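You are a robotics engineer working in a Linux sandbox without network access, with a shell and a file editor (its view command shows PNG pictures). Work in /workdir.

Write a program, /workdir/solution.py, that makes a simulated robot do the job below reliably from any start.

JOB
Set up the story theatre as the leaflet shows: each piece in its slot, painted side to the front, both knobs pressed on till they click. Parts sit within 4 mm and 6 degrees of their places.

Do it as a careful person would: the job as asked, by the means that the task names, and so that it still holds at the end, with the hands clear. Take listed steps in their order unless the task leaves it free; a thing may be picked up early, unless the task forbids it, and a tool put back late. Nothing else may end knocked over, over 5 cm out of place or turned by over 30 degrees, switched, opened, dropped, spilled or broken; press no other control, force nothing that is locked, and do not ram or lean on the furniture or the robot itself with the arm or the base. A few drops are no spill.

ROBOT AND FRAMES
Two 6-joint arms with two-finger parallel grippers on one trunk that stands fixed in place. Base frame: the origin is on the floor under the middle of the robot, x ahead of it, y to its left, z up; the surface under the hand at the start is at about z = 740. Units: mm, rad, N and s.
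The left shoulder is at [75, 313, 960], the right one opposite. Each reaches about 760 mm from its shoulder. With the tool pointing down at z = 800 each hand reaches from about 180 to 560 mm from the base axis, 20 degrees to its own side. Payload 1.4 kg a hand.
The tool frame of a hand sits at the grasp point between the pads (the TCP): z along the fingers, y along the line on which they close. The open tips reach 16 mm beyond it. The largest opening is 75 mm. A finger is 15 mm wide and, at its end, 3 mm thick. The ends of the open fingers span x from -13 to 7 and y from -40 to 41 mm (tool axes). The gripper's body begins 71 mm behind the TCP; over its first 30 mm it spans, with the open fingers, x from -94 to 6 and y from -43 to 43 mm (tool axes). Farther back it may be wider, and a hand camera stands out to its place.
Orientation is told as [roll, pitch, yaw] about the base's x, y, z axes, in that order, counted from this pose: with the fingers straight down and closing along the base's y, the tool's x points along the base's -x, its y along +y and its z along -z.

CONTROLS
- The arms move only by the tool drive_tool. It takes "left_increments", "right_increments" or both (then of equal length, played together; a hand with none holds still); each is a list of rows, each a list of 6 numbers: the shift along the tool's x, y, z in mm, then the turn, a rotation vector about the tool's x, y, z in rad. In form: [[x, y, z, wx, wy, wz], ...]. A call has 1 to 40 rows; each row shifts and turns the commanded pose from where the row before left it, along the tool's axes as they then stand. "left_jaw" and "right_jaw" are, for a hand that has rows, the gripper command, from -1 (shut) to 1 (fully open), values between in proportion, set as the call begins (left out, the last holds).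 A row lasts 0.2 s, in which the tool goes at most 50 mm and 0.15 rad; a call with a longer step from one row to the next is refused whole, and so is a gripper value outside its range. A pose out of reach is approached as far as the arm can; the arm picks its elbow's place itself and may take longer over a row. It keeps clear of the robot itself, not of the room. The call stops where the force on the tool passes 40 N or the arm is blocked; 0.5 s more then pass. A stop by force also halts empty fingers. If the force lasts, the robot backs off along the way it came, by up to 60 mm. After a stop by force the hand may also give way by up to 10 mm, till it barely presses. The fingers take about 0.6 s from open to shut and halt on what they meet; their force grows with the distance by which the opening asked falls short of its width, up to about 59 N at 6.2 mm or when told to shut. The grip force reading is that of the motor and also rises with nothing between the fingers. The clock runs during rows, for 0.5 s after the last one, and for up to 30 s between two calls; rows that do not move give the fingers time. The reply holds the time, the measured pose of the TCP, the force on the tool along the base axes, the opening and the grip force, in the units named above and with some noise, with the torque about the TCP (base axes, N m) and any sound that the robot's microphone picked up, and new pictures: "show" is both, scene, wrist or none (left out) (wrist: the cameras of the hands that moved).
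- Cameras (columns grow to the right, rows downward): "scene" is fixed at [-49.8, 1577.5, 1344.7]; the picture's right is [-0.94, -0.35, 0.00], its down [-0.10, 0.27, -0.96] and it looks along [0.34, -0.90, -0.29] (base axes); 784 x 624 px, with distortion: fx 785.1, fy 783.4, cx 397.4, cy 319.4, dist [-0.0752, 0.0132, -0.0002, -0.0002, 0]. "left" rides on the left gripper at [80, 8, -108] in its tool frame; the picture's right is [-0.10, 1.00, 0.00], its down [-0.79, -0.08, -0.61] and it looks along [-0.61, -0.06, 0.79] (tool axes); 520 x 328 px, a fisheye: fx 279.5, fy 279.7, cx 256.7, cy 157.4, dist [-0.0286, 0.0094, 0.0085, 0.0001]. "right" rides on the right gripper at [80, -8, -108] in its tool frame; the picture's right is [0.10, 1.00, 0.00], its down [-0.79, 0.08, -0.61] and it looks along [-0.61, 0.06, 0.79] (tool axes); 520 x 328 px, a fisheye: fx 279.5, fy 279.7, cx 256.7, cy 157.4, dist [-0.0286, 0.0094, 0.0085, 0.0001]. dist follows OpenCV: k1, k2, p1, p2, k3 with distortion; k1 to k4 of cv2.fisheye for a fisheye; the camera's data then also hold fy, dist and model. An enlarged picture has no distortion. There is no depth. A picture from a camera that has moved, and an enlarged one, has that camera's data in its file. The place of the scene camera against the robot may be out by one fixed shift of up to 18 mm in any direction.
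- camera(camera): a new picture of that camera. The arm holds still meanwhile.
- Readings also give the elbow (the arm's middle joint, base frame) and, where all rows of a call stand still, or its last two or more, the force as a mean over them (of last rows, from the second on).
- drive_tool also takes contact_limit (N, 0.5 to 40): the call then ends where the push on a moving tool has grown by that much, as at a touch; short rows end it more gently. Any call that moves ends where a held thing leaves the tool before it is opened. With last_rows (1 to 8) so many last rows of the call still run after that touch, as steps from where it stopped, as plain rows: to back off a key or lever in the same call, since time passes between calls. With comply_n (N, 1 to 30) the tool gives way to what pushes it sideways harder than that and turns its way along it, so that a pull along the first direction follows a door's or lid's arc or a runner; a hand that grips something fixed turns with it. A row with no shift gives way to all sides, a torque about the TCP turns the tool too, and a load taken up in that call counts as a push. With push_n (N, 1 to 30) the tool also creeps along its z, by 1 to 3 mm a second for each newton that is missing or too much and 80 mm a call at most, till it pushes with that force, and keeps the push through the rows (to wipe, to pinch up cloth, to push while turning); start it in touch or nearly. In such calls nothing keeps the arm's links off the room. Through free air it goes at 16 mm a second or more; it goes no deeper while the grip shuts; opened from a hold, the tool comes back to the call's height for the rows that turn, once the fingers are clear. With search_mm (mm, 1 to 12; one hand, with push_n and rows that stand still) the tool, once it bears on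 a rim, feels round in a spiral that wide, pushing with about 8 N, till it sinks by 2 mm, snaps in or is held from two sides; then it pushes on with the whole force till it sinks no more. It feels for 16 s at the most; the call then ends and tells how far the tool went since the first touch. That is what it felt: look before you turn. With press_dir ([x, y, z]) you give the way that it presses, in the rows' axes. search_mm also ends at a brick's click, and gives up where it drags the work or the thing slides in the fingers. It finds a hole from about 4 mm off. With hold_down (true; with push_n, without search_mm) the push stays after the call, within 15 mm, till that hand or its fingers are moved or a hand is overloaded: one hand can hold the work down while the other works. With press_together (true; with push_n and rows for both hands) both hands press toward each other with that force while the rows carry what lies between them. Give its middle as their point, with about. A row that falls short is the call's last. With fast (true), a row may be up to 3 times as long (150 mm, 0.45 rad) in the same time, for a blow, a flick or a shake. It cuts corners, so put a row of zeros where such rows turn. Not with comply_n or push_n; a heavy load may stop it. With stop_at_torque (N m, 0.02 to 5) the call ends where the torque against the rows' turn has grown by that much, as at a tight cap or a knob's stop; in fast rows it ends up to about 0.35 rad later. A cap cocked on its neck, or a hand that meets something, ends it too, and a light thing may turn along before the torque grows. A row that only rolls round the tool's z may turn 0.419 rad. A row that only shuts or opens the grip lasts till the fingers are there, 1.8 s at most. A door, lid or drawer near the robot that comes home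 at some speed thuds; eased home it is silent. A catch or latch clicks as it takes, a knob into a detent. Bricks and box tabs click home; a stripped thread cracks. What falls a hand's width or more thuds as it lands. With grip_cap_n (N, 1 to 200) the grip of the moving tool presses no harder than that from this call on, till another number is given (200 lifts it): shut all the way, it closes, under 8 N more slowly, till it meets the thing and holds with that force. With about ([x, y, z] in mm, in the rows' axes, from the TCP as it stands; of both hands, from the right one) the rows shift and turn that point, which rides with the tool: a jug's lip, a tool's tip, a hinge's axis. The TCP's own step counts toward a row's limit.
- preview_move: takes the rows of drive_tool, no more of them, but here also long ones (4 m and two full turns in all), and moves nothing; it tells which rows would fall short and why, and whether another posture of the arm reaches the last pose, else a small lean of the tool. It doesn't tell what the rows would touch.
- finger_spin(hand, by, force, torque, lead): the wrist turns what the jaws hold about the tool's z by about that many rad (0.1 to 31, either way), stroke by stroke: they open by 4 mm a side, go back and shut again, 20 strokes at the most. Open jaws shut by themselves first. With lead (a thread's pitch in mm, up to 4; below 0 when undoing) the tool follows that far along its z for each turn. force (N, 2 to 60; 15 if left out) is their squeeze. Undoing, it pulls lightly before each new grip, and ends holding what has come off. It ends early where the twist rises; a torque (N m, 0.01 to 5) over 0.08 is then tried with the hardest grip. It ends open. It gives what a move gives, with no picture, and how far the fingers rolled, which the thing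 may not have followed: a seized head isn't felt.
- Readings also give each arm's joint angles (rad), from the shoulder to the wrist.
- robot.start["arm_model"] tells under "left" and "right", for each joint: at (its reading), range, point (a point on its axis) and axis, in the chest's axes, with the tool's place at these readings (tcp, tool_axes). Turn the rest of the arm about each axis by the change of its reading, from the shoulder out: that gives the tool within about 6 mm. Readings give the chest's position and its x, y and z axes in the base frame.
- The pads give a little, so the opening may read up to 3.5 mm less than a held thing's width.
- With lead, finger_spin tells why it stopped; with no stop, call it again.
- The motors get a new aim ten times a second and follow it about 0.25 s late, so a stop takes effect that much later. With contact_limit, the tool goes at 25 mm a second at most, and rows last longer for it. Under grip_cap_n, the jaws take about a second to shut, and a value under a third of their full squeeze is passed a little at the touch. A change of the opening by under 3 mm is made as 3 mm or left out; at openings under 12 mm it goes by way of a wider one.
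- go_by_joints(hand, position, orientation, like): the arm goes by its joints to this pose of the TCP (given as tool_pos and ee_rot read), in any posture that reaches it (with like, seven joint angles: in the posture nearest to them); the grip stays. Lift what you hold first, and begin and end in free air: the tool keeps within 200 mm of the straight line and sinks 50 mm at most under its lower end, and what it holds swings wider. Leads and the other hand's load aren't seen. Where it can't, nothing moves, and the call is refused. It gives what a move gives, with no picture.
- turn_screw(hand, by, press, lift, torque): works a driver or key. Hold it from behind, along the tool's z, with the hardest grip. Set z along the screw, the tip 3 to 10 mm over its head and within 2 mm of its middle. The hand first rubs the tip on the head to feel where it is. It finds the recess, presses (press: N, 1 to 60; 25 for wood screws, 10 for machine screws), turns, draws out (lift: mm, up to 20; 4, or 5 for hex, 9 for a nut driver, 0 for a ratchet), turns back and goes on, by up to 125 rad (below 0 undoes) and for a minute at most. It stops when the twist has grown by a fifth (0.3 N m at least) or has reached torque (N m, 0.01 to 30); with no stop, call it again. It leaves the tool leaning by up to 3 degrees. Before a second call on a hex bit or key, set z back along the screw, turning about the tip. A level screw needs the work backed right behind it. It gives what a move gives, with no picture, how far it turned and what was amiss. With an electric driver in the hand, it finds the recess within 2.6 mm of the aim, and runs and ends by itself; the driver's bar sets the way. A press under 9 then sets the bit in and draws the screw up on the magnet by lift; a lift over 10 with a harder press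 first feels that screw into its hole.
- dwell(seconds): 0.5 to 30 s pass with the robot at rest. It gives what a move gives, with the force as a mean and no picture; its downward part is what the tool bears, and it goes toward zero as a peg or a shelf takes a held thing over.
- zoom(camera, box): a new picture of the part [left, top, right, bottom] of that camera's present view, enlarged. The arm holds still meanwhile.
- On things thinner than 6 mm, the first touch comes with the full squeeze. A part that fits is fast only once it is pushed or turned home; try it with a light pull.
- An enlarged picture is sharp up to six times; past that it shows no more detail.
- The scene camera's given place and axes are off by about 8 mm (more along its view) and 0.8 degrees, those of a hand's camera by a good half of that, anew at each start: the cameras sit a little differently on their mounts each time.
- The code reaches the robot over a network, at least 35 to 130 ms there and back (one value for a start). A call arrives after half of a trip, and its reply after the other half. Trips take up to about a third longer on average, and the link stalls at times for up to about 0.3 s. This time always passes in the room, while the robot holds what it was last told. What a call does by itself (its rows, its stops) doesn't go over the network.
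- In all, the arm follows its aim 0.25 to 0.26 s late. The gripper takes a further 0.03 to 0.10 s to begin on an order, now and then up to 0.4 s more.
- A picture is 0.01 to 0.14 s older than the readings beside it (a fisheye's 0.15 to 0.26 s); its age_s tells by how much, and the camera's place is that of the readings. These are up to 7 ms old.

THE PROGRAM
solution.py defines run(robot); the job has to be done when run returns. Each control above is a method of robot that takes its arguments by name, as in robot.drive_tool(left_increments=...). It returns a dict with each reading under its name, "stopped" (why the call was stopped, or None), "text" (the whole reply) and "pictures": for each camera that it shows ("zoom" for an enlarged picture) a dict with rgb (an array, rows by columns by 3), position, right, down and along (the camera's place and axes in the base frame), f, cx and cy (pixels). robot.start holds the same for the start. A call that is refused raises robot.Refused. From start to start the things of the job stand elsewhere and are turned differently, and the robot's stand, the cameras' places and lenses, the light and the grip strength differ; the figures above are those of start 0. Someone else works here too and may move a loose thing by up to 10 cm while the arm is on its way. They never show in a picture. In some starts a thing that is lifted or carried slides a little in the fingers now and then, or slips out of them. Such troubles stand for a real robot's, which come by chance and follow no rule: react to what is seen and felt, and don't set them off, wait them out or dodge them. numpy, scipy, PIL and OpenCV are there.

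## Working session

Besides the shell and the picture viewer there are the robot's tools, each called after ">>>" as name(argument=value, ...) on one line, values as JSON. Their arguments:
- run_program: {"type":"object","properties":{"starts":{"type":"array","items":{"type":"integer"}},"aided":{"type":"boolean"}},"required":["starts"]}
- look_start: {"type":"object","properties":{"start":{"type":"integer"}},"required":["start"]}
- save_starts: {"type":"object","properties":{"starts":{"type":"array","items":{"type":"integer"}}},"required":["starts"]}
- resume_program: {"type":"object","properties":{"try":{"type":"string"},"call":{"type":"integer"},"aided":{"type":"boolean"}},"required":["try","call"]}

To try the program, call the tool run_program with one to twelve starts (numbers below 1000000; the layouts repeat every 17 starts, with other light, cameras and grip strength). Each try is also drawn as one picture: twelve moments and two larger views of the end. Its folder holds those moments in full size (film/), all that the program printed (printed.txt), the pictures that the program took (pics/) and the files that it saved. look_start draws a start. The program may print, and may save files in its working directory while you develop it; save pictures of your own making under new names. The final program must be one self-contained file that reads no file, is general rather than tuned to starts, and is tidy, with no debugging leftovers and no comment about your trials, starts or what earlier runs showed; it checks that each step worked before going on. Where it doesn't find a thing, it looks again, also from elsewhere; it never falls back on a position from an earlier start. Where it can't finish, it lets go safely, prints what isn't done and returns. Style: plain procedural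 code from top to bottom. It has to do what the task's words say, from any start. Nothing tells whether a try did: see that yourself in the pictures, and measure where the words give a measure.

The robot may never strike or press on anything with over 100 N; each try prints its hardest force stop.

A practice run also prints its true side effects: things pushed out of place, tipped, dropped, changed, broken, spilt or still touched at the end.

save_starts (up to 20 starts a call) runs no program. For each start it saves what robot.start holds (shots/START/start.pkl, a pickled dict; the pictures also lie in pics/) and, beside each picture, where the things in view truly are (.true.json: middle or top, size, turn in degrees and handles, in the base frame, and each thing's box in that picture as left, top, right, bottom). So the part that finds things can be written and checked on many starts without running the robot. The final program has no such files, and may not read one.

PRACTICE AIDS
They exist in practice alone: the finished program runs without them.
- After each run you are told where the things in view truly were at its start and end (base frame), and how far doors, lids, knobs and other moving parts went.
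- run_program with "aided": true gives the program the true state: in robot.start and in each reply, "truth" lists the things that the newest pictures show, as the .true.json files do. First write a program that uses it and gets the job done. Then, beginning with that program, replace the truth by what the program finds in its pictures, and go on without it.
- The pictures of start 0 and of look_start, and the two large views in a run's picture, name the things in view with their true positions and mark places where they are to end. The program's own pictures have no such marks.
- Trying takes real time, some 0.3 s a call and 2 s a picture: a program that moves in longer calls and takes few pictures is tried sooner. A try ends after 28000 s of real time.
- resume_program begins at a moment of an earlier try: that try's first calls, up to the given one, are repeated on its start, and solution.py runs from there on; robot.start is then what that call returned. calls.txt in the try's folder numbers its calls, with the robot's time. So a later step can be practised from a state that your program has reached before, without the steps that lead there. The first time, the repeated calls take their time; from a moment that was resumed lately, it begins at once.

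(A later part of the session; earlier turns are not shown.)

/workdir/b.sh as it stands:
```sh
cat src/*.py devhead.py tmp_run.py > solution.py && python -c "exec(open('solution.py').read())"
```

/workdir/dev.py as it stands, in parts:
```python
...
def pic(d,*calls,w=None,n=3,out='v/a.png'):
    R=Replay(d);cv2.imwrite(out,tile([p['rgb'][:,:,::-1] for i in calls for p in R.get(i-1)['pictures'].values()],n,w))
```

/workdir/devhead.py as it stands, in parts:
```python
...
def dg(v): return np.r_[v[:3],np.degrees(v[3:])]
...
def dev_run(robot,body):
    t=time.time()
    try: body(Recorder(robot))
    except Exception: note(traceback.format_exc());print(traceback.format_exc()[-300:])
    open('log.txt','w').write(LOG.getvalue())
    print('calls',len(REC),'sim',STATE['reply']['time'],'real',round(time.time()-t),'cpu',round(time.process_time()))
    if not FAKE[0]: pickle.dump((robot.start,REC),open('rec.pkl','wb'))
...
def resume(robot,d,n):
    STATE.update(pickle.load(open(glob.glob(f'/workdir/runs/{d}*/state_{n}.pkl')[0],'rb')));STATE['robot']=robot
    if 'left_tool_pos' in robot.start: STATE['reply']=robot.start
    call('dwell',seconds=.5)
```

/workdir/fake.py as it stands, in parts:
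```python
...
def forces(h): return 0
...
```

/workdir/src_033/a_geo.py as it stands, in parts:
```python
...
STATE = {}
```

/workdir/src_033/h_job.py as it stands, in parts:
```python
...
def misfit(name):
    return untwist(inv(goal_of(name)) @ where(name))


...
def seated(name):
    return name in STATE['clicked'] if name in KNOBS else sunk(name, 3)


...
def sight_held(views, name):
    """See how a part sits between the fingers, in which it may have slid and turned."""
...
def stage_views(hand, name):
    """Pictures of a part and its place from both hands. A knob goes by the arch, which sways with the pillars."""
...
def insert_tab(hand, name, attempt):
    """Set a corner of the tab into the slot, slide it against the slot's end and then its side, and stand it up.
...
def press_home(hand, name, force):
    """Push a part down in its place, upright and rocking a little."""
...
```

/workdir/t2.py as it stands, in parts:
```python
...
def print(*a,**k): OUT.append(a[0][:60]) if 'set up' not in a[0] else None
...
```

```bash
cd /workdir && cat src/e_belief.py src/f_motion.py
```

```text
# ---------------------------------------------------------------- what is believed about the arms and the things

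class Trouble(Exception):
    """A step did not work: what went wrong, and then any carriers that have to be sought again."""


CARRIERS = {'stage': 762, 'board': 756, 'tray': 746}  # the heights of their frames
PLAY = 0.25 * DEG  # the part of a joint's error that changes with the posture
UNKNOWNS = {**{(hand, kind): spread for hand in SIDE for kind, spread in (
    ('joints', [2.5 * DEG] * 6), ('play', [PLAY] * 6), ('camera', [4] * 3 + [0.3 * DEG] * 3))},
    **{name: [30, 30, 0.1] for name in CARRIERS}}
AT = {key: slice(end - len(spread), end)
      for (key, spread), end in zip(UNKNOWNS.items(), np.cumsum([len(s) for s in UNKNOWNS.values()]))}


def start_belief(robot):
    """A Kalman filter over the unknowns; 'on' holds what each other thing rides on, and its pose there."""
    spreads = np.concatenate(list(UNKNOWNS.values()))
    STATE.update(robot=robot, reply=robot.start, x=np.zeros(len(spreads)), P=np.diag(spreads**2), on={}, found=set(),
                 lost={}, fallen=set(), clicked=set(), width={}, heard='', troubles=0)
    STATE['lens'] = {hand: make_view(robot.start['pictures'][hand]) for hand in SIDE}
    for hand, lens in STATE['lens'].items():
        lens['seat'] = inv(read_tool(hand)) @ lens['T']


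def call(control, **arguments):
    """Use a control that moves or waits; the more an arm has moved, the less is known of its play."""
    before = {hand: read_joints(hand) for hand in SIDE}
    STATE['reply'] = getattr(STATE['robot'], control)(**arguments)
    STATE['heard'] += str(STATE['reply'].get('heard', ''))
    for hand in SIDE:
        at, kept = AT[hand, 'play'], math.exp(-np.abs(read_joints(hand) - before[hand]).sum() / 1.5 - 0.002)
        STATE['x'][at] *= kept
        STATE['P'][at] *= kept
        STATE['P'][:, at] *= kept
        STATE['P'][at, at] += np.eye(6) * PLAY**2 * (1 - kept**2)
    for hand in SIDE:
        for name in riders(hand):
            if read_gap(hand) < STATE['width'][hand] - 5:
                STATE['width'][hand] = read_gap(hand) + 1
                if read_gap(hand) < 4:
                    lose(name)
                raise Trouble(f'the {name} has slipped')
    return STATE['reply']


def lose(name):
    """Forget where a part is, but for where it was last."""
    STATE['lost'][name] = where(name)
    del STATE['on'][name]


def disturb(name, mm):
    """A carrier may have been moved by about so much."""
    STATE['P'][AT[name], AT[name]] += np.diag([mm, mm, min(mm / 150, 0.1)]) ** 2


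def joint_errors(hand, x=None):
    x = STATE['x'] if x is None else x
    return x[AT[hand, 'joints']] + x[AT[hand, 'play']]


def correction(hand, q, x=None):
    """What turns a pose that is read at these joints into the true one."""
    return forward(hand, q + joint_errors(hand, x)) @ inv(forward(hand, q))


def true_joints(hand):
    return read_joints(hand) + joint_errors(hand)


def camera_pose(view, x=None):
    x = STATE['x'] if x is None else x
    return correction(view['hand'], view['joints'], x) @ view['read'] @ twist(x[AT[view['hand'], 'camera']])


def where(name, x=None):
    """The believed pose of a hand's tool or of a thing."""
    x = STATE['x'] if x is None else x
    if name == 'table':
        return np.eye(4)
    if name in SIDE:
        return correction(name, read_joints(name), x) @ read_tool(name)
    if name in CARRIERS:
        return pose(*x[AT[name]][:2], CARRIERS[name], rz=x[AT[name]][2])
    parent, local = STATE['on'][name]
    return where(parent, x) @ local


def put(name, parent, T):
    STATE['on'][name] = (parent, inv(where(parent)) @ T)


def riders(parent):
    return [name for name, (other, _) in STATE['on'].items() if other == parent]


def holder(name):
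    """The hand that holds a part, if any."""
    return next((hand for hand in SIDE if name in riders(hand)), None)


def group(name, without=()):
    """A thing and what rides on it, as (model, pose in the thing's frame)."""
    own = [] if name in SIDE else [(MODELS[name], np.eye(4))]
    return own + [(MODELS[other], STATE['on'][other][1]) for other in riders(name) if other not in without]


def things(without=()):
    names = sorted(STATE['found']) + list(STATE['on'])
    return [(MODELS[name], where(name)) for name in names if name not in without]


def robot_parts(hand):
    return arm_parts(hand, true_joints(hand), read_gap(hand))


def hand_view(hand, picture):
    view = make_view(picture)
    return refresh(dict(view, hand=hand, read=view['T'], joints=read_joints(hand)))


def refresh(view):
    """Bring the view's camera pose, and the robot's parts that may hide things in it, up to date."""
    view['T'] = camera_pose(view)
    view['robot'] = placed(robot_parts(view['hand'])[1:4] + robot_parts(OTHER[view['hand']]), inv(view['T']))
    return view


def look(hand, points=None):
    """A picture from a hand's camera; with points, an enlarged one round them."""
    if points is None:
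        return hand_view(hand, STATE['robot'].camera(camera=hand)['pictures'][hand])
    lens = STATE['lens'][hand]
    uv = pixels(dict(lens, T=where(hand) @ lens['seat'] @ twist(STATE['x'][AT[hand, 'camera']])), points)
    half = np.clip(np.ptp(uv, axis=0).max() / 2 + 10, 60, 150)
    middle = np.clip((uv.min(0) + uv.max(0)) / 2, half, np.array(lens['rgb'].shape[1::-1]) - half)
    window = [int(v) for v in np.r_[middle - half, middle + half]]
    return hand_view(hand, STATE['robot'].zoom(camera=hand, box=window)['pictures']['zoom'])


def trial_fit(view, name, parts, scene, x, P, search=None):
    """Fit a carrier or the fingers in a view; gives the share of edges met and the filter's state after that."""
    def relative(state):
        return inv(camera_pose(view, state)) @ where(name, state)

    seen = relative(x)
    J = np.stack([untwist(inv(seen) @ relative(x + step)) / 1e-5 for step in np.eye(len(x)) * 1e-5], 1)
    before = J @ P @ J.T + slack(0.05, 0.05, 0.05, 0.01, 0.01, 0.01)
    view['T'] = camera_pose(view, x)
    T, share, after = fit([view], parts, view['T'] @ seen, before, scene, search)
    gain = P @ J.T @ np.linalg.inv(before)
    for _ in range(3):
        x = x + gain @ untwist(inv(relative(x)) @ inv(view['T']) @ T)
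    return share, x, P - gain @ (before - after) @ gain.T


def sight(view, name, without=(), above=-100):
    """Improve the belief from a carrier's edges above this height; tells whether it was seen about where it should be."""
    fixed = [other for other in riders(name) if other not in (*without, *STATE['fallen']) and
             (name == 'stage' or other not in LOOSE)]
    parts = [(dict(model, edges=model['edges'][model['edges'][:, 2] + T[2, 3] > above]), T)
             for model, T in group(name, set(riders(name)) - set(fixed))]
    scene = things([name] + fixed)
    share, x, P = trial_fit(view, name, parts, scene, STATE['x'], STATE['P'])
    for at, spread in ((AT[view['hand'], 'play'], [3 * PLAY] * 6), (AT[name], [10, 10, 3 * DEG])):
        if 0 < share < 0.72:
            wider = STATE['P'].copy()
            wider[at, at] += np.diag(spread) ** 2
            other = trial_fit(view, name, parts, scene, STATE['x'], wider)
            note('wider', view, name, len(spread), share, other[0], (other[1] - x)[AT[name]])
            if other[0] > max(share + 0.08, 0.62):
                share, x, P = other
    note('sight', view, name, share)
    if share > 0.5:
        STATE.update(x=x, P=P)
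    refresh(view)
    return share > 0.5


def sight_fingers(view):
    """The open fingers tell how the camera sits on the hand."""
    hand = view['hand']
    dark = np.repeat(np.clip(view['rgb'].max(2), 70, 120)[..., None], 3, 2)
    outline = make_view(dict(view, rgb=dark))
    share, x, P = trial_fit(outline, hand, [(dict(m, solids=[]), T) for m, T in finger_parts(np.eye(4), read_gap(hand))],
                            [], STATE['x'], STATE['P'])
    note('fingers', view, hand, share)
    if share > 0.6:
        STATE.update(x=x, P=P)
    refresh(view)
    return share > 0.6


def spread_about_middle(name, *spreads):
    about = adjoint(pose(*(MODELS[name]['low'] + MODELS[name]['high']) / 2))
    return about @ slack(*spreads) @ about.T


def sight_thing(views, name, covariance, least=0.5):
    """Improve the pose of a piece from these views; tells whether it was seen about where it should be."""
    T, share, after = fit([refresh(view) for view in views], group(name), where(name), covariance, things([name]))
    note('thing', name, share, de(where(name), T))
    if share > least:
        put(name, STATE['on'][name][0], T)
    return share > least


# ---------------------------------------------------------------- moving

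TABLE = 740
LEVERS = np.array([500, 450, 350, 280, 220, 130])  # about how far the hand sweeps for a rad of each joint
ROOM = make_model([block(150, 1000, -900, 900, 700, TABLE), block(-150, 135, -420, 420, 800, 895),
                   block(-150, 10, -80, 80, 895, 1700), block(700, 900, -900, 900, TABLE, 1100),
                   block(0, 125, 240, 360, 895, 1100), block(0, 125, -360, -240, 895, 1100)], pitch=500)


def boxes_of(parts):
    """The solids' bounding boxes, stacked for clearance()."""
    solids = [(inv(T @ solid['T'] @ pose(*solid['middle'])), solid['half']) for model, T in parts
              for solid in model['solids']]
    return np.float32([T[:3] for T, _ in solids]), np.float32([half for _, half in solids])


def points_of(parts):
    return np.concatenate([apply(T, model['points']) for model, T in parts])


def clearance(points, boxes):
    """The least distance of the points from the boxes; below 0 where they reach into one."""
    frames, halves = boxes
    beyond = np.abs(frames[:, :, :3] @ np.float32(points.T) + frames[:, :, 3:]) - halves[:, :, None]
    deepest = beyond.max(1)
    return deepest.min() if deepest.min() < 0 else np.sqrt((np.maximum(beyond, 0) ** 2).sum(1).min())


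def obstacles(hand, without=()):
    return boxes_of(things(riders(hand) + list(without)) + robot_parts(OTHER[hand]) + [(ROOM, np.eye(4))])


def arm_points(hand, q, gap=None, load=()):
    """Surface points of the arm beyond the elbow, and of what it holds."""
    parts = arm_parts(hand, q, read_gap(hand) if gap is None else gap)
    return points_of(parts[:4] + parts[5:] + [(model, parts[0][1] @ local) for model, local in load])


def posture(hand, T):
    """The true joints for a true tool pose, and how far inside the limits that is."""
    q, margin = inverse(hand, T)
    read = q - joint_errors(hand)
    return q, min(margin, (read - LOWEST).min(), (HIGHEST - read).min())


def to_read(hand, T):
    """What the arm reads when its tool is truly at T."""
    return inv(correction(hand, inverse(hand, T)[0] - joint_errors(hand))) @ T


def drive(hand, path, rest=4, jaw=None, **options):
    """Go through these poses (as the arm reads them) and stand still for some rows."""
    poses = [read_tool(hand)] + list(path)
    rows = [untwist(inv(a) @ b).tolist() for a, b in zip(poses, poses[1:])] + [[0.0] * 6] * rest
    if jaw is not None:
        options[hand + '_jaw'] = float(np.clip(jaw / 37.5 - 1, -1, 1))
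    for first in range(0, len(rows), 40):
        reply = call('drive_tool', **{hand + '_increments': rows[first:first + 40]}, **options)
        if reply['stopped']:
            break
    return reply


def line_to(hand, T, step):
    """Poses, as the arm reads them, along the straight way to the true pose T."""
    start, end = read_tool(hand), to_read(hand, T)
    distance, angle = gap_between(start, end)
    count = int(max(distance, angle * 300) / step) + 1
    return [blend(start, end, i / count) for i in range(1, count + 1)]


def slide(hand, T, step=12, **options):
    return drive(hand, line_to(hand, T, step), **options)


def settle(hand, T, within=1.0, tries=4):
    """Take up what the soft joints have left of a move."""
    for _ in range(tries):
        distance, angle = gap_between(where(hand), T)
        if max(distance, angle * 100) < within:
            break
        slide(hand, T)


def set_jaw(hand, opening, **options):
    return drive(hand, [], 4, opening, **options)


def shortest_way(start, goal, scatter, room_at, margin):
    """Postures to the goal among scattered ones, with this much room on the way; None if none are found.

    Near a cramped start or goal less room will do."""
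    ends = [(end, 0.8 * min(room_at(end), 25) - 0.5) for end in (start, goal)]

    def free(point):
        return room_at(point) > min([margin] + [room + margin / 180 * norm((point - end) * LEVERS) for end, room in ends])

    def passable(a, b):
        count = int(norm((b - a) * LEVERS) / 15) + 2
        return all(free(a + (b - a) * (i + 0.5) / count) for i in np.random.default_rng(0).permutation(count))

    nodes, checked = [start, goal], {}
    for effort in range(5):
        nodes += [point for point in scatter(effort) if free(point)] if effort else []
        cost = norm((np.array(nodes)[:, None] - nodes) * LEVERS) + 60
        for _ in range(150):
            for pair in (pair for pair, good in checked.items() if not good):
                cost[pair] = cost[pair[::-1]] = np.inf
            before, chain = dijkstra(cost, indices=1, return_predecessors=True)[1], [0]
            while chain[-1] != 1 and before[chain[-1]] >= 0:
                chain.append(before[chain[-1]])
            if chain[-1] != 1:
                break
            for pair in zip(chain, chain[1:]):
                if pair not in checked:
                    checked[pair] = passable(nodes[pair[0]], nodes[pair[1]])
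                if not checked[pair]:
                    break
            else:
                return [nodes[i] for i in chain[1:]]
    return None


def route(hand, goal):
    """Joint waypoints that keep the arm and its load clear of everything, if it can be even when the load slides down."""
    start, boxes, random = true_joints(hand), obstacles(hand), np.random.default_rng(0)

    def scatter(effort):
        lifted = [posture(hand, shifted(T, random.normal(0, 0.15 * effort * up, 3) + up * way))[0]
                  for T in (forward(hand, start), forward(hand, goal)) for way in (np.eye(3)[2], -T[:3, 2])
                  for up in range(20, 200, 15)]
        between = start + (goal - start) * random.uniform(-0.1, 1.1, (100, 1)) - (0, 0.2, 0, 0, 0, 0)
        postures = lifted + list(between + random.normal(0, 0.1 * effort, (100, 6)))
        return [q for q in postures if (q - LOWEST).min() > 0.08 and (HIGHEST - q).min() > 0.08 and
                np.allclose(inverse(hand, forward(hand, q))[0], q, atol=0.01)]

    def way_with(load, margin):
        return shortest_way(start, goal, scatter, lambda q: clearance(arm_points(hand, q, load=load), boxes), margin)

    slid = [(model, shifted(local, -20 * where(hand)[2, :3])) for model, local in group(hand)]
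    return way_with(group(hand) + slid, 18) or way_with(group(hand), 5)


def park(hand):
    travel(hand, pose(270, 400 * SIDE[hand], 1010) @ DOWN, 30)


def make_room(hand, poses, room=25):
    """Park the other arm if it is empty and in the way of this one at any of these tool poses."""
    other = boxes_of(robot_parts(OTHER[hand]))
    if not riders(OTHER[hand]) and min(
            clearance(arm_points(hand, posture(hand, T)[0], load=group(hand)), other) for T in poses) < room:
        park(OTHER[hand])


def travel(hand, T, within=3.0, jaw=None):
    """Bring the tool to a true pose through free air."""
    goal, margin = posture(hand, T)
    way = route(hand, goal) if margin > 0 else None
    if way is None:
        raise Trouble(f'the {hand} hand has no clear way')
    for q in way:
        a, b = read_joints(hand), q - joint_errors(hand)
        fine = [forward(hand, a + (b - a) * share) for share in np.linspace(0, 1, 21)]
        count = int(max(max(d / 28, turn / 0.09) for d, turn in map(gap_between, fine, fine[1:])) * 20) + 1
        reply = drive(hand, [forward(hand, a + (b - a) * i / count) for i in range(1, count + 1)], jaw=jaw)
        if reply['stopped']:
            raise Trouble(f'the {hand} arm was stopped on its way', *sorted(STATE['found']))
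        settle(hand, forward(hand, q), within if q is way[-1] else 10, 2)


def press(hand, force, moves=(), rest=4, **options):
    """Push straight down with this force, while the tool goes through poses given in its present frame."""
    down = (where(hand)[:3, :3].T @ (0, 0, -1)).tolist()
    return drive(hand, [read_tool(hand) @ T for T in moves], rest, push_n=force, press_dir=down, **options)
```

```bash
cd /workdir && awk '/checkpoint taken right pillar/,/checkpoint done right pillar/' runs/033_start88/log.txt | grep -v "sight\b" | cut -c1-200 | grep -v "fit \|^\[[0-9]*\]  *seen\|TEXT" | head -120
```

```text
[536] checkpoint taken right pillar
[542] thing right pillar 0.73 [ 0.05  0.04  0.49 -0.17 -0.37  0.37]
[542] measured right pillar [-0.61  1.16 51.13  0.47 -0.24  0.34]
[542] checkpoint above right pillar
[545] corner (1, -1) 9.33 [3.9  3.86 1.94]
[546]  key [3.5 2.8] [ 4.69  4.72 -1.23] [ 9.62 10.84 -1.11] [0.79 1.03 1.83] None
[547]  key [3.5 2.8] [ 4.5   4.83 -2.22] [ 9.63 10.89 -1.23] [-1.94 -1.58  3.95] None
[548]  key [3.5 2.8] [ 4.56  4.58 -2.59] [ 9.64 10.89 -1.23] [-0.99 -1.23  3.21] None
[549]  key [-6.5  2.8] [ 3.29  5.1  -2.53] [ 9.38 12.26 -1.75] [1.28 3.86 4.11] None
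[550]  key [-15.94   2.8 ] [ 1.65  5.26 -2.76] [ 9.45 13.61 -1.41] [1.37 3.5  4.78] None
[551]  key [-22.91   2.8 ] [-2.11  6.09 -2.74] [ 9.35 14.16 -1.38] [0.2  3.96 4.78] None
[552]  key [-22.91   2.8 ] [-2.59  6.83 -2.3 ] [9.69 4.06 0.71] [-3.59 -2.55  2.78] None
[553]  key [-22.91  -7.2 ] [-1.62  5.79 -2.23] [11.2   3.81  0.85] [3.85 4.3  2.73] None
[554]  key [-22.91 -17.2 ] [-0.9  -0.49 -4.18] [11.88  3.75  0.75] [4.2  5.01 0.75] None
[555]  key [-22.91 -20.96] [-0.64 -0.81 -6.36] [12.41  3.7   0.74] [1.91 1.56 3.9 ] None
[557] thing right pillar 0.79 [-0.91 -0.51  0.9  -0.17  0.67  0.6 ]
[557] measured right pillar [-0.08 -2.51  8.72 12.46  4.39  1.32]
[557]   true [ 0.94  0.45 -4.99]
[558]  key [-11.46 -20.96] [ 0.94  0.85 -5.64] [8.12 2.52 0.62] [-2.47 -2.65  2.82] None
[559]  key [ -5.73 -13.97] [-0.82  2.52  2.03] [2.54 1.64 1.4 ] [-9.26 -3.11  9.86] None
[560]  key [0. 0.] [-0.33  6.12  7.39] [0.75 0.87 1.2 ] [-8.76 -4.96  5.92] None
[561] pressed [-0.06  5.48 19.16  1.07 -0.47  1.01] [-1.98  3.08  6.9 ] None
[563] wider r stage 6 0.46 0.45 [-4.56  0.46 -0.01]
[563] wider r stage 3 0.46 0.43 [ 4.46  0.73 -0.01]
[563] wider lz stage 6 0.34 0.38 [-6.99  1.43 -0.02]
[563] wider lz stage 3 0.34 0.38 [ 3.76 -1.84 -0.  ]
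[563] TROUBLE the stage is not where it had been
[566] wider l tray 6 0.62 0.7 [-0.11 -0.8  -0.  ]
[566] wider l tray 3 0.7 0.66 [2.32 9.05 0.01]
[566] checkpoint taken right pillar
[570] thing right pillar 0.82 [ 0.34  1.58 -1.26  0.96 -0.87 -0.78]
[570] measured right pillar [ 0.98  1.83 48.12  0.91 -0.57 -1.96]
[570] checkpoint above right pillar
[574] corner (1, 1) 9.33 [3.03 3.89 0.56]
[575]  key [3.5 2.8] [ 3.99  3.54 -2.53] [-9.64 10.47  0.88] [-0.73 -0.17  2.35] None
[576]  key [3.5 2.8] [ 3.79  3.44 -2.93] [-9.68 10.48  0.78] [0.02 0.02 4.  ] None
[577]  key [-6.5  2.8] [ 3.34  3.94 -3.2 ] [-9.66 12.12  0.87] [5.02 3.25 3.57] None
[578]  key [-16.01   2.8 ] [ 1.16  4.07 -3.53] [-9.87 13.66  1.06] [5.11 4.28 3.66] None
[579]  key [-22.25   2.8 ] [-1.03  4.16 -3.64] [-9.78 14.25  1.12] [4.84 4.62 3.45] None
[580]  key [-22.25   2.8 ] [-2.83  4.27 -3.86] [-10.     3.81   1.06] [-3.13 -0.99  4.22] None
[581]  key [-22.25  -7.2 ] [-3.05  2.35 -4.52] [-11.3    3.62   0.35] [-6.67 -0.36  2.97] None
[582]  key [-22.25 -15.23] [-3.39 -0.13 -6.13] [-12.26   3.57   0.05] [-7.78 -0.21  1.88] None
[583]  key [-22.25 -19.53] [-3.14 -0.01 -7.21] [-12.85   3.69  -0.11] [-8.18  0.15  3.82] None
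[584]  key [-22.25 -24.01] [-3.94 -0.82 -7.41] [-13.55   3.7   -0.09] [-8.63 -0.02  2.67] None
[586] thing right pillar 0.82 [-0.72 -1.   -0.04 -0.65  0.56  0.09]
[586] measured right pillar [  0.85   1.94   7.8  -14.25   4.63  -0.28]
[586]   true [ 0.17  1.33 -6.07]
[587]  key [-11.12 -24.01] [ 0.74  0.61 -6.28] [-9.64  2.61  0.11] [2.49 2.97 5.14] None
[588]  key [ -5.56 -16.01] [ 2.34  2.42 -6.13] [-4.03  1.78  0.36] [5.08 1.17 8.03] None
[589]  key [0. 0.] [ 3.17  3.86 -4.4 ] [-1.5   0.61  0.32] [5.95 0.89 4.51] None
[590] pressed [-1.38 -3.11  7.39 -0.34  0.27  0.06] [1.39 0.17 7.04] None
[592] wider r stage 6 0.37 0.35 [ 2.28 -1.84 -0.01]
[592] wider r stage 3 0.37 0.38 [-3.02  4.63 -0.  ]
[592] wider lz stage 6 0.41 0.4 [-0.04  1.75  0.01]
[592] wider lz stage 3 0.41 0.41 [ 0.07 -0.03 -0.  ]
[592] TROUBLE the stage is not where it had been
[594] wider l stage 6 0.34 0.33 [ 4.74 -0.49  0.03]
[594] wider l stage 3 0.34 0.33 [-0.15  0.12 -0.  ]
[594] find l stage [0.29, 0.33]
[596] wider l stage 6 0.35 0.35 [4.25 2.8  0.01]
[596] wider l stage 3 0.35 0.35 [-0.15  0.85  0.  ]
[596] find l stage [0.29, 0.34]
[598] wider l stage 6 0.36 0.26 [ 9.05 -5.2   0.  ]
[598] wider l stage 3 0.36 0.34 [-0.11  0.06  0.  ]
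[598] find l stage [0.28, 0.34]
[600] wider l tray 6 0.61 0.82 [ 0.06 -0.36  0.  ]
[600] wider l stage 6 0.43 0.46 [0.73 3.46 0.01]
[600] wider l stage 3 0.43 0.44 [-0.16 -2.04  0.  ]
[600] find l stage [0.33, 0.42]
[602] wider l tray 6 0.7 0.79 [0.08 0.39 0.  ]
[602] wider l stage 6 0.39 0.4 [ 7.69 -1.16  0.01]
[602] wider l stage 3 0.39 0.36 [-8.27 -0.62  0.  ]
[602] find l stage []
[604] wider l tray 6 0.44 0.83 [ 0.06 -0.42  0.  ]
[604] wider l stage 6 0.48 0.47 [3.46 3.95 0.01]
[604] wider l stage 3 0.48 0.52 [-0.05 -3.27 -0.  ]
[604] find l stage [0.35, 0.48]
[606] wider l stage 6 0.44 0.45 [-0.76  3.31  0.  ]
[606] wider l stage 3 0.44 0.44 [ 0.33 -0.29  0.  ]
[606] find l stage []
[608] wider l tray 6 0.63 0.81 [ 0.14 -0.38  0.  ]
[608] wider l stage 6 0.34 0.39 [0.51 1.5  0.03]
[608] wider l stage 3 0.34 0.37 [ 1.71 -0.57  0.04]
[608] find l stage [0.33, 0.34]
[610] wider l stage 6 0.52 0.46 [ 6.61 -0.28 -0.03]
[610] wider l stage 3 0.52 0.49 [-0.84  0.34 -0.01]
[610] checkpoint taken right pillar
[613] wider r stage 6 0.39 0.41 [-0.39 -0.09 -0.  ]
[613] wider r stage 3 0.39 0.35 [ 5.46  8.45 -0.04]
[613] wider lz stage 6 0.38 0.47 [ 0.   -0.25  0.  ]
[613] wider lz stage 3 0.38 0.43 [ 5.59 -0.56 -0.02]
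[613] TROUBLE the stage is not where it had been
[616] wider l stage 6 0.24 0.31 [-1.45 -0.57  0.  ]
[616] wider l stage 3 0.24 0.26 [ 1.81  0.39 -0.  ]
[616] find l stage [0.28, 0.3]
[618] wider l stage 6 0.28 0.34 [-7.17  3.15 -0.04]
[618] wider l stage 3 0.28 0.28 [ 0.25 -0.01  0.  ]
[618] find l stage [0.31, 0.3]
[620] wider l stage 6 0.27 0.33 [-6.34  2.14 -0.05]
[620] wider l stage 3 0.27 0.29 [ 0.9  -0.21 -0.  ]
[620] find l stage [0.29, 0.28]
[622] wider l tray 6 0.52 0.79 [ 0.06 -0.1   0.  ]
[622] wider l stage 6 0.44 0.47 [-6.95  4.25  0.01]
[622] wider l stage 3 0.44 0.44 [ 0.97 -1.96 -0.01]
[622] find l stage [0.33, 0.42]
[624] wider l tray 6 0.72 0.75 [-0.02  0.19 -0.  ]
[624] wider l tray 3 0.72 0.79 [-1.11  6.17 -0.01]
[624] wider l stage 6 0.42 0.41 [ 2.59 -0.74  0.  ]
[624] wider l stage 3 0.42 0.37 [ 0.05 -0.71 -0.01]
[624] find l stage []
[626] wider l stage 6 0.43 0.55 [-6.67  0.37  0.01]
[626] wider l stage 3 0.43 0.47 [ 0.49 -1.2  -0.01]
[626] find l stage [0.31, 0.46]
[628] wider l stage 6 0.38 0.39 [-3.77 -2.06 -0.03]
[628] wider l stage 3 0.38 0.43 [  0.22 -11.55  -0.03]
[628] find l stage []
[630] wider l tray 6 0.53 0.7 [ 0.08 -0.07  0.  ]
[630] wider l tray 3 0.7 0.74 [-2.34  5.64 -0.01]
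[630] wider l stage 6 0.37 0.39 [-6.49  3.24  0.01]
[630] wider l stage 3 0.37 0.36 [ 0.65 -1.71 -0.  ]
```

```bash
cd /workdir && cat > t43.py <<'EOF'
import glob,re,sys,numpy as np
np.set_printoptions(precision=1,suppress=True,linewidth=220)
def arrs(l): return [np.array(a.split(),float) for a in re.findall(r'\[([-\d\. e]+)\]',l)[1:]]
for d in sorted(sum([glob.glob(f'runs/{r}_start*') for r in sys.argv[1].split(',')],[])):
    L=open(d+'/log.txt').read().split('\n'); cur=None; keys=[]
    for i,l in enumerate(L):
        m=re.search('checkpoint above (.*)',l)
        if m: cur=m[1]
        if not cur or sys.argv[2] not in cur: continue
        if '] corner' in l: keys=[]; corner=l.split('corner')[1][:9]
        if ' key ' in l: keys.append(arrs(l))
        if '   true' in l:
            true=arrs(l)[0]; meas=arrs(L[i-1])[0]
            nxt=[]
            for k in L[i+1:i+40]:
                if ' key ' in k: nxt.append(arrs(k))
                elif 'pressed' in k: pr=arrs(k)[0];break
                elif 'corner' in k or 'measured' in k: pr=np.zeros(3)*np.nan;break
            first=[k for k in keys if abs(k[0][1]-2.8)<.01][-1]
            print(d[5:],cur[:7],corner,'aim',keys[-1][0],'z0 %.1f z1 %.1f'%(first[1][2],keys[-1][1][2]),'true',true,'ang',meas[3:],'z',np.array([k[1][2] for k in nxt]),'pr %.1f'%pr[2])
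EOF
python t43.py 027,033 pillar
```

```text
027_start63 left pi  (1, 1) 9 aim [-10.2   2.8] z0 -4.6 z1 -4.6 true [ 0.6 -1.6 -5.2] ang [-7.2  2.1  1. ] z [] pr -0.0
027_start63 right p  (1, -1)  aim [-15.5 -14.6] z0 -2.4 z1 -5.8 true [-0.5  1.4 -4.1] ang [12.9  3.4 -1.7] z [ -5.   -7.4 -10.2] pr -0.5
027_start64 left pi  (-1, 1)  aim [-11.2 -17.2] z0 -1.2 z1 -3.3 true [ 0.1 -0.7 -4.7] ang [-12.   -1.7  -0.7] z [-3.9 -7.4 -9.6] pr 1.1
027_start64 right p  (1, -1)  aim [-26.5  -5.4] z0 -3.5 z1 -4.8 true [-0.8 -0.1 -4.8] ang [ 9.2  4.5 -1.4] z [ -8.4 -11.1 -13.3] pr -2.0
027_start65 left pi  (-1, 1)  aim [-36.5   2.8] z0 1.4 z1 1.4 true [18.9 -2.5  0.4] ang [-10.   -6.6  -3.5] z [] pr nan
027_start65 left pi  (-1, 1)  aim [-16.5  -6.4] z0 -2.2 z1 -2.9 true [ 0.2  0.7 -2.9] ang [-10.9  -3.5  -0.3] z [-1.4 -0.5 -2.4] pr 1.0
027_start65 right p  (1, -1)  aim [-19.7 -13.9] z0 -2.4 z1 -4.4 true [-0.   0.7 -3.9] ang [12.1  3.9 -0.9] z [ -6.5 -12.2 -12. ] pr -0.8
027_start66 left pi  (-1, 1)  aim [-14.1   2.8] z0 -1.3 z1 -1.3 true [-0.1 -0.7 -2.8] ang [-8.8 -2.8 -0.7] z [-1.3 -6.4 -8.1] pr 2.6
027_start66 right p  (1, -1)  aim [-13.2 -11.9] z0 -2.1 z1 -5.4 true [-0.1  1.6 -4.4] ang [13.   2.1 -0.3] z [ -4.5  -4.6  -5.   -5.6  -8.1 -12.1] pr -0.5
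027_start67 left pi  (-1, 1)  aim [-19.7   2.8] z0 -5.7 z1 -5.7 true [ 0.5 -0.1 -5.7] ang [-7.  -3.8  0.1] z [-8.1 -8.6 -9.9] pr 1.5
027_start67 right p  (1, -1)  aim [-16.  -20.5] z0 -1.8 z1 -5.7 true [ 0.5  1.6 -5.5] ang [13.1  3.2  0.5] z [ -5.4  -5.7  -9.6 -11.9] pr -0.5
027_start68 left pi  (-1, 1)  aim [-18.    2.8] z0 -2.0 z1 -2.0 true [-0.  -0.3 -4.1] ang [-9.1 -3.6  0.2] z [-3.9 -8.4 -9.3] pr 1.8
027_start68 right p  (1, -1)  aim [-14.7 -15.8] z0 -2.1 z1 -6.2 true [-0.5 -0.2 -4.7] ang [13.9  2.4  0. ] z [ -5.5  -9.7 -10.6] pr 0.6
027_start69 left pi  (-1, 1)  aim [-17.9 -24.4] z0 -6.7 z1 -5.3 true [-0.5 -0.5 -4.9] ang [-10.1  -2.5   0.1] z [-5.2 -9.5 -9.2] pr 1.3
027_start69 right p  (1, -1)  aim [-14.4  -6.5] z0 -3.6 z1 -4.6 true [-0.8  0.5 -4.1] ang [10.3  2.2 -1.6] z [ -8.2 -11.9 -13.3] pr -1.7
027_start70 left pi  (-1, 1)  aim [-14.6   2.8] z0 0.4 z1 0.4 true [ 0.6  1.3 -0.4] ang [-8.6 -3.1 -1.5] z [2.8 4.8 1.3] pr 3.4
027_start70 right p  (1, -1)  aim [-15.3 -22.2] z0 -3.0 z1 -6.7 true [-0.7  1.1 -5.3] ang [14.4  2.9 -0.6] z [ -5.   -6.7 -10.9] pr 0.5
027_start71 left pi  (-1, -1) aim [-27.9 -21.1] z0 -5.0 z1 -3.8 true [-0.4  1.6 -4.6] ang [13.1 -5.5 -0.9] z [-4.3 -4.2 -4.3 -5.4 -4.2] pr 0.2
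027_start71 right p  (1, 1) 9 aim [-20.4 -11.6] z0 -4.9 z1 -6.0 true [-0.6  0.5 -5.1] ang [-11.2   3.8   0.7] z [ -5.   -9.4 -10.6] pr 0.6
027_start72 left pi  (1, 1) 9 aim [-6.5  2.8] z0 0.8 z1 0.8 true [ 0.4  0.3 -1.4] ang [-8.8  1.5  2.2] z [0.4 1.9 1.6] pr 12.9
027_start72 left pi  (1, 1) 9 aim [ -6.5 -12.2] z0 0.7 z1 -0.0 true [-0.2  1.9 -1.8] ang [-11.9   1.2   0.3] z [-4.6 -3.4 -5.9 -7.3] pr 1.2
027_start72 right p  (1, -1)  aim [-24.6  -7.2] z0 -2.4 z1 -3.3 true [-0.5  0.4 -2.6] ang [10.2  4.  -1.3] z [ -7.8 -12.1 -12.3] pr -0.8
027_start73 left pi  (-1, 1)  aim [-12.5  -6.4] z0 -1.6 z1 -1.6 true [ 0.1 -0.2 -2.5] ang [-8.2 -2.4 -1.4] z [-1.2 -4.9 -7.5] pr 2.8
027_start73 right p  (1, -1)  aim [-22.3 -18.4] z0 -5.6 z1 -6.0 true [-0.2  0.5 -5.9] ang [12.   3.6  0.1] z [ -6.1 -10.2 -11.7] pr 0.0
027_start74 left pi  (-1, 1)  aim [-20.    2.8] z0 -0.4 z1 -0.4 true [-3.5 -7.3  1.2] ang [-4.8 -3.3  0.3] z [] pr nan
027_start74 left pi  (-1, 1)  aim [-14.1  -1.6] z0 -3.3 z1 -3.1 true [-0.4 -0.4 -3.3] ang [-8.9 -3.3  0.2] z [-2.9 -4.3 -4.9] pr 0.6
027_start74 right p  (1, -1)  aim [-21.4 -15.7] z0 -2.7 z1 -4.4 true [-0.1  0.7 -3.2] ang [12.8  3.6 -0.9] z [-5.7 -8.1 -9.9] pr -0.3
033_start75 left pi  (-1, 1)  aim [-18.4  -8.2] z0 -6.2 z1 -5.8 true [ 0.3  0.3 -5.1] ang [-8.5 -3.2 -0.2] z [ -5.2 -10.1  -9.8] pr 0.8
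033_start75 right p  (-1, -1) aim [-15.3 -18.9] z0 -3.8 z1 -6.7 true [ 0.7  1.3 -4.8] ang [12.9 -2.1 -0.6] z [ -5.3  -7.7 -11. ] pr -0.9
033_start76 left pi  (-1, 1)  aim [-13.3   2.8] z0 -4.2 z1 -4.2 true [ 0.  -0.7 -3.8] ang [-8.6 -2.9  0. ] z [ -4.5  -8.9 -10.2] pr 1.5
033_start76 right p  (1, -1)  aim [-18.6 -13. ] z0 -2.2 z1 -4.5 true [-0.3  0.1 -4.2] ang [12.   3.4 -1.1] z [ -6.6 -11.  -11.7] pr -0.8
033_start77 left pi  (-1, 1)  aim [-23.6   2.8] z0 1.4 z1 1.4 true [-9.  -6.1  0.9] ang [-6.6 -3.1  0.5] z [] pr nan
033_start77 left pi  (-1, 1)  aim [-18.5  -0.9] z0 -2.8 z1 -2.6 true [ 0.4  1.6 -3.2] ang [-9.7 -3.6  0.5] z [-3.2 -3.2 -2.9 -2.8 -1.3 -0.4 -3.4] pr 2.2
033_start77 right p  (1, -1)  aim [-22.2 -16.5] z0 -6.5 z1 -6.4 true [-0.3  1.4 -5.3] ang [12.6  4.7 -0.6] z [ -4.9  -7.6 -11.8] pr -0.0
033_start78 left pi  (-1, 1)  aim [-15.6   2.8] z0 1.9 z1 1.9 true [ -6.7 -11.2   0.6] ang [-5.3 -1.9  0.2] z [] pr nan
033_start78 left pi  (-1, 1)  aim [-21.6   2.8] z0 -0.1 z1 -0.1 true [ 0.2  1.4 -2.2] ang [-8.9 -4.  -0.1] z [ 0.6 -2.1 -8.8] pr 2.3
033_start78 right p  (1, -1)  aim [-21.4 -30.3] z0 -0.8 z1 -0.8 true [-13.4 -14.8  -1.3] ang [11.   1.9  0.4] z [] pr nan
033_start78 right p  (1, -1)  aim [-21.7 -21.8] z0 -2.3 z1 -6.2 true [ 0.5  0.9 -5.7] ang [13.4  3.9 -0.1] z [ -5.3  -8.9 -11.3] pr 0.7
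033_start79 left pi  (-1, 1)  aim [-10.  -17.2] z0 -2.4 z1 -6.6 true [-0.4 -0.5 -4. ] ang [-13.3  -1.8   0.3] z [ -6.1  -9.7 -11.7] pr -0.3
033_start79 right p  (1, -1)  aim [-21.5 -21.6] z0 -2.6 z1 -6.8 true [ 0.2  1.8 -5. ] ang [15.1  4.   0.6] z [ -5.3  -5.5  -8.4 -11.5] pr 0.3
033_start80 left pi  (1, 1) 9 aim [-13.4   2.8] z0 -5.3 z1 -5.3 true [ 0.7 -0.7 -6. ] ang [-6.9  3.   1.4] z [-8.8 -9.9 -9.4] pr 0.3
033_start80 right p  (1, -1)  aim [-19.7 -16.5] z0 -2.1 z1 -5.2 true [ 0.  -1.  -4.4] ang [12.   3.8 -1.4] z [-5.3 -5.3 -8.3] pr -0.5
033_start81 left pi  (-1, 1)  aim [-18.3 -15.3] z0 -1.3 z1 -4.1 true [ 0.1 -0.3 -4.9] ang [-11.6  -3.5  -0.8] z [ -4.8  -9.  -10.1] pr 0.6
033_start81 right p  (1, -1)  aim [-17.9  -6.5] z0 -3.9 z1 -5.0 true [-0.4  0.6 -4.4] ang [10.6  3.1 -1.3] z [ -7.9 -12.2 -13.4] pr -2.1
033_start82 left pi  (-1, 1)  aim [-21.2 -21.4] z0 -5.0 z1 -5.2 true [ 0.6  0.1 -4.6] ang [-10.9  -3.9   1.1] z [-3.2 -7.2 -9.1] pr 1.1
033_start82 right p  (1, -1)  aim [-21.7 -11.8] z0 -3.5 z1 -6.6 true [-0.5  0.5 -6.2] ang [11.9  3.9 -0.7] z [ -5.9  -8.2 -10.7] pr -1.0
033_start83 left pi  (-1, 1)  aim [-18.4   2.8] z0 2.0 z1 2.0 true [-0.4  0.4  0.4] ang [-9.4 -3.1 -0.8] z [-2.7 -7.8 -9. ] pr 2.1
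033_start83 right p  (1, -1)  aim [-14.6 -15.2] z0 -2.2 z1 -6.5 true [-0.   2.4 -4.5] ang [13.2  3.   1. ] z [ -4.3  -4.2  -4.5  -5.5 -10.4] pr 0.7
033_start84 left pi  (-1, 1)  aim [-27.7   2.8] z0 -4.8 z1 -4.8 true [ 0.5  1.2 -4.6] ang [-8.3 -5.8 -0.6] z [-3.4  2.2 -4.4] pr 4.6
033_start84 right p  (1, -1)  aim [-21.2 -18.4] z0 -3.5 z1 -6.1 true [-0.9  0.7 -3.9] ang [14.2  4.2 -0.1] z [ -4.3  -5.8 -10.1] pr -0.2
033_start87 left pi  (-1, 1)  aim [-10.6   2.8] z0 -2.3 z1 -2.3 true [-0.2 -2.3 -2.7] ang [-8.  -1.9 -1.1] z [] pr nan
033_start87 right p  (1, -1)  aim [-20.5 -19.7] z0 -1.7 z1 -5.7 true [-0.3  1.4 -5.4] ang [13.4  3.8 -0.8] z [ -4.9  -7.5 -11.7] pr -0.1
033_start88 left pi  (-1, 1)  aim [-14.4   2.8] z0 -5.5 z1 -5.5 true [ 0.7  2.1 -5.7] ang [-9.6 -3.1 -0.4] z [-6.  -5.6 -5.2 -5.1 -9.7 -9.8] pr 0.6
033_start88 right p  (1, -1)  aim [-22.9 -21. ] z0 -2.3 z1 -6.4 true [ 0.9  0.5 -5. ] ang [12.5  4.4  1.3] z [-5.6  2.   7.4] pr 19.2
033_start88 right p  (1, 1) 9 aim [-22.2 -24. ] z0 -3.9 z1 -7.4 true [ 0.2  1.3 -6.1] ang [-14.2   4.6  -0.3] z [-6.3 -6.1 -4.4] pr 7.4
033_start88 right p  (1, 1) 6 aim [-23.4 -13.5] z0 -7.0 z1 -7.2 true [ 0.7  0.8 -6.2] ang [-8.5  4.7  0.9] z [-6.9 -8.1 -7. ] pr 3.5
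```

```bash
cd /workdir && awk '/^\[630\]/,/checkpoint done right pillar/' runs/033_start88/log.txt | grep -v "sight\b\|wider\|find l\|TEXT" | cut -c1-160 | head -60; sed -n 1,330p src/g_find.py | sed -n '/^def seek_carrier/,/^def /p;/^def seek_part/,/^def [a-r,t-z]/p'
```

```text
[632] checkpoint taken right pillar
[635] TROUBLE the stage is not where it had been
[647] checkpoint taken right pillar
[650] TROUBLE the stage is not where it had been
[662] checkpoint taken right pillar
[665] TROUBLE the stage is not where it had been
[677] checkpoint taken right pillar
[681] TROUBLE the stage is not where it had been
[693] checkpoint taken right pillar
[697] thing right pillar 0.76 [ 0.38 -1.13  1.01 -0.74  0.32  0.75]
[697] measured right pillar [ 8.55  6.01 42.84  0.64 -0.36  0.63]
[697] checkpoint above right pillar
[700] corner (1, 1) 6.53 [3.31 1.28 1.43]
[701]  key [3.5 2.8] [ 3.58  1.59 -1.55] [-6.05  7.29  0.78] [-1.16 -1.13  1.79] None
[702]  key [3.5 2.8] [ 3.57  1.58 -1.75] [-6.05  7.29  0.78] [-1.29 -1.31  4.07] None
[703]  key [-6.35  2.8 ] [ 2.41  0.82 -1.76] [-6.28  8.75  0.51] [3.34 3.31 3.45] None
[704]  key [-14.46   2.8 ] [ 0.05  1.11 -4.06] [-6.34  9.7   0.9 ] [4.   5.19 0.61] None
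[705]  key [-19.04   2.8 ] [-0.06  1.11 -5.9 ] [-6.46 10.53  1.01] [3.23 4.79 4.28] None
[706]  key [-23.45   2.8 ] [-0.53  1.62 -5.83] [-6.66 11.14  0.99] [3.52 5.44 4.57] None
[707]  key [-23.45   2.8 ] [-0.5   1.96 -7.03] [-6.65  4.07  1.29] [-3.87 -1.65  4.05] None
[708]  key [-23.45  -4.64] [-0.82  0.57 -7.77] [-7.69  3.77  0.77] [-7.28 -0.4   4.19] None
[709]  key [-23.45 -10.  ] [-1.62 -0.64 -7.55] [-8.31  3.95  0.66] [-7.94  0.22  4.53] None
[710]  key [-23.45 -13.54] [-1.64 -0.99 -7.24] [-8.77  3.99  0.68] [-8.39  0.54  4.2 ] None
[712] thing right pillar 0.78 [-0.74  0.3  -0.04  0.31  0.45  0.38]
[712] measured right pillar [ 0.47  0.95  7.19 -8.48  4.67  0.86]
[712]   true [ 0.66  0.84 -6.24]
[713]  key [-11.72 -13.54] [ 1.77  0.15 -6.88] [-5.38  2.68  1.33] [2.39 3.16 1.75] None
[714]  key [-5.86 -9.03] [ 2.85  0.7  -8.14] [-1.72  1.89  1.52] [ 4.23 -0.78  5.82] None
[715]  key [0. 0.] [ 2.8   3.87 -6.99] [-0.61  0.85  1.01] [ 5.97 -1.92  4.38] None
[716] pressed [ 0.85 -3.42  3.45 -0.28 -0.09 -0.05] [-2.37 -3.17  5.94] None
[718] thing right pillar 0.76 [-5.13  0.95  0.2   0.37  3.21 -0.48]
[718] measured right pillar [-0.09  0.13  3.49  0.    3.   -0.1 ]
[719] pressed [ 0.26  1.29  0.17  0.22 -0.35 -0.38] [-1.78 -0.08 10.61] None
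[721] thing right pillar 0.7 [-0.33 -0.25 -0.21  0.07  0.2  -0.36]
[721] measured right pillar [-0.59  0.29  0.16  0.27 -0.09 -0.61]
[722] opened [-3.56 -4.55  2.79  0.92 -0.79 -0.05]
[726] thing right pillar 0.71 [ 0.11  0.01 -0.46 -0.25  0.1   0.14]
[726] placed right pillar [-0.48  0.3  -0.3   0.02  0.01 -0.46] [-0.3 -0.3]
[726] checkpoint done right pillar
def seek_carrier(name):
    """Look from one place after another till a carrier is found."""
    for view in search_views(where(name)[:2, 3] if name in STATE['found'] else None):
        for other in sorted(STATE['found'] - {name}):
            sight(view, other)
        if name in STATE['found'] and sight(view, name) or find_carrier(view, name):
            return
    raise Trouble(f'the {name} is nowhere to be seen')


def seek_part(name):
def seek_part(name):
    """Look from one place after another till a lost part is found: first round where it was last, then farther."""
    if name in STATE['on']:
        return
    checkpoint('seek ' + name)
    near, close, wide = STATE['lost'][name][:2, 3], [], []
    STATE['fallen'].discard(name)
    for view in search_views(near):
        sight_carriers(view)
        wide.append(view)
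        if name in LOOSE and find_loose(view, name, 0.7):
            return
        if len(wide) <= 3:
            close.append(look(view['hand'], ring_round(near, 140)))
            if len(close) > 1 and find_fallen(close, name, near, 120):
                return
        if len(wide) in (3, 7) and find_fallen(wide[-3:], name, near, 280):
            return
    raise Trouble(f'the {name} is nowhere to be seen')


def survey():
    """Find everything, and learn the arms' errors by seeing the carriers from several postures."""
    STATE['on'].update(HOMES)
    seen_fingers = {hand: sight_fingers(look(hand)) for hand in SIDE}
    for hand, own in (('left', 'board'), ('right', 'tray')):
        for index, T in enumerate(lookouts(hand)[:4]):
            make_room(hand, [T])
            travel(hand, T, 30)
            view = look(hand)
            seen_fingers[hand] = seen_fingers[hand] or sight_fingers(view)
            for name in (own, 'stage'):
                if name not in STATE['found'] or not sight(view, name):
                    find_carrier(view, name)
            if index and own in STATE['found']:
                find_table_edge(view)
            for name in LOOSE if 'tray' in STATE['found'] else ():
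                find_loose(view, name)
    for name in CARRIERS:
        if name not in STATE['found']:
            seek_carrier(name)
    for name in LOOSE:
        STATE['lost'][name] = where('tray') @ pose(y=-40)
        seek_part(name)
    STATE.setdefault('edge', (points_of(things())[:, 0].min() - 10, 0))
    STATE['farthest'] = points_of(things())[:, 0].max()
    note(STATE['edge'], {n: dg(untwist(where(n)))[[0, 1, 5]].round() for n in (*CARRIERS, 'arch', *KNOBS)})
```

```bash
cd /workdir && cat dev.py | sed -n '/^def pic/,/^def /p'; ls runs | tail -30; sed -n 540,565p runs/033_start88/calls.txt | cut -c1-150
```

```text
def pic(d,*calls,w=None,n=3,out='v/a.png'):
    R=Replay(d);cv2.imwrite(out,tile([p['rgb'][:,:,::-1] for i in calls for p in R.get(i-1)['pictures'].values()],n,w))
026_start61
027_start63
027_start64
027_start65
027_start66
027_start67
027_start68
027_start69
027_start70
027_start71
027_start72
027_start73
027_start74
028_start67
029_start72
030_start70
031_start70
032_start70
033_start75
033_start76
033_start77
033_start78
033_start79
033_start80
033_start81
033_start82
033_start83
033_start84
033_start87
033_start88
540 1096.2 s drive_tool
541 1096.3 s camera
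542 1096.5 s zoom
543 1100.7 s drive_tool
544 1100.8 s camera
545 1103.1 s drive_tool
546 1105.1 s drive_tool
547 1107.1 s drive_tool
548 1109.2 s drive_tool
549 1111.2 s drive_tool
550 1113.3 s drive_tool
551 1115.3 s drive_tool
552 1118.0 s drive_tool
553 1120.0 s drive_tool
554 1122.0 s drive_tool
555 1124.1 s drive_tool
556 1124.2 s camera
557 1124.3 s zoom
558 1127.3 s drive_tool
559 1129.5 s drive_tool
560 1131.6 s drive_tool
561 1135.8 s drive_tool
562 1135.9 s camera
563 1136.1 s zoom
564 1140.4 s drive_tool
565 1146.7 s drive_tool
```

```bash
cd /workdir && python -c "
from dev import *
pic('runs/033_start88',557,563,592,w=430,n=3)"
```

```text
(no output)
```

View /workdir/v/a.png

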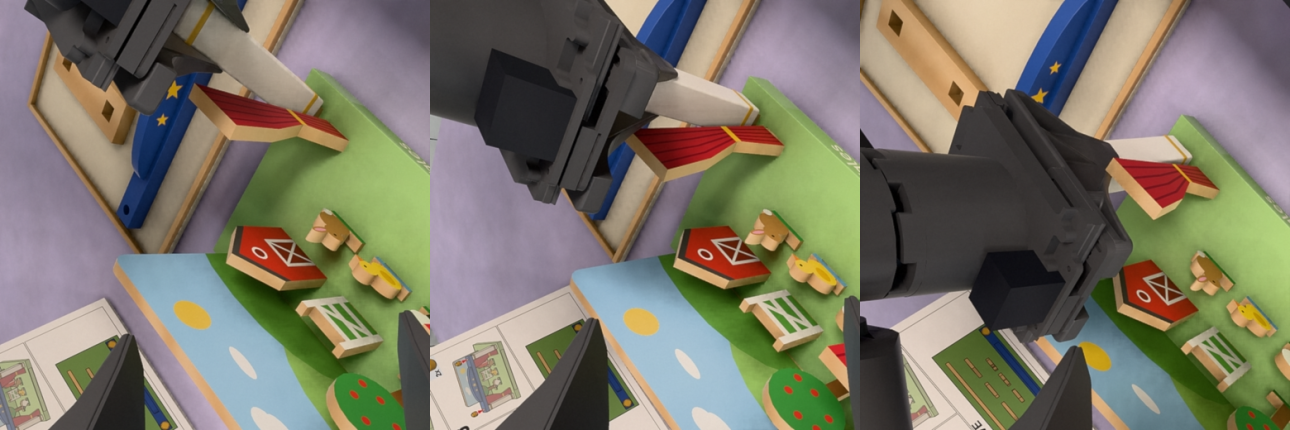

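```bash
cd /workdir && cat > tmp_run.py <<'EOF'


def body(robot):
    resume(robot,'033_start88',542)
    hand,name='right','right pillar'
    ok=insert_tab(hand,name,0)
    print('inserted',ok,dg(misfit(name)))
    for force in (5,10,15,20):
        press_home(hand,name,force)
        v=stage_views(hand,name)
        print(force,len(v),dg(misfit(name)),forces(hand),STATE['heard'])
        if v:
            sight_held(v,name);print(dg(misfit(name)))
            if seated(name): break
def run(robot):
    dev_run(robot, body)
EOF
sh b.sh
```

```text
(no output)
```

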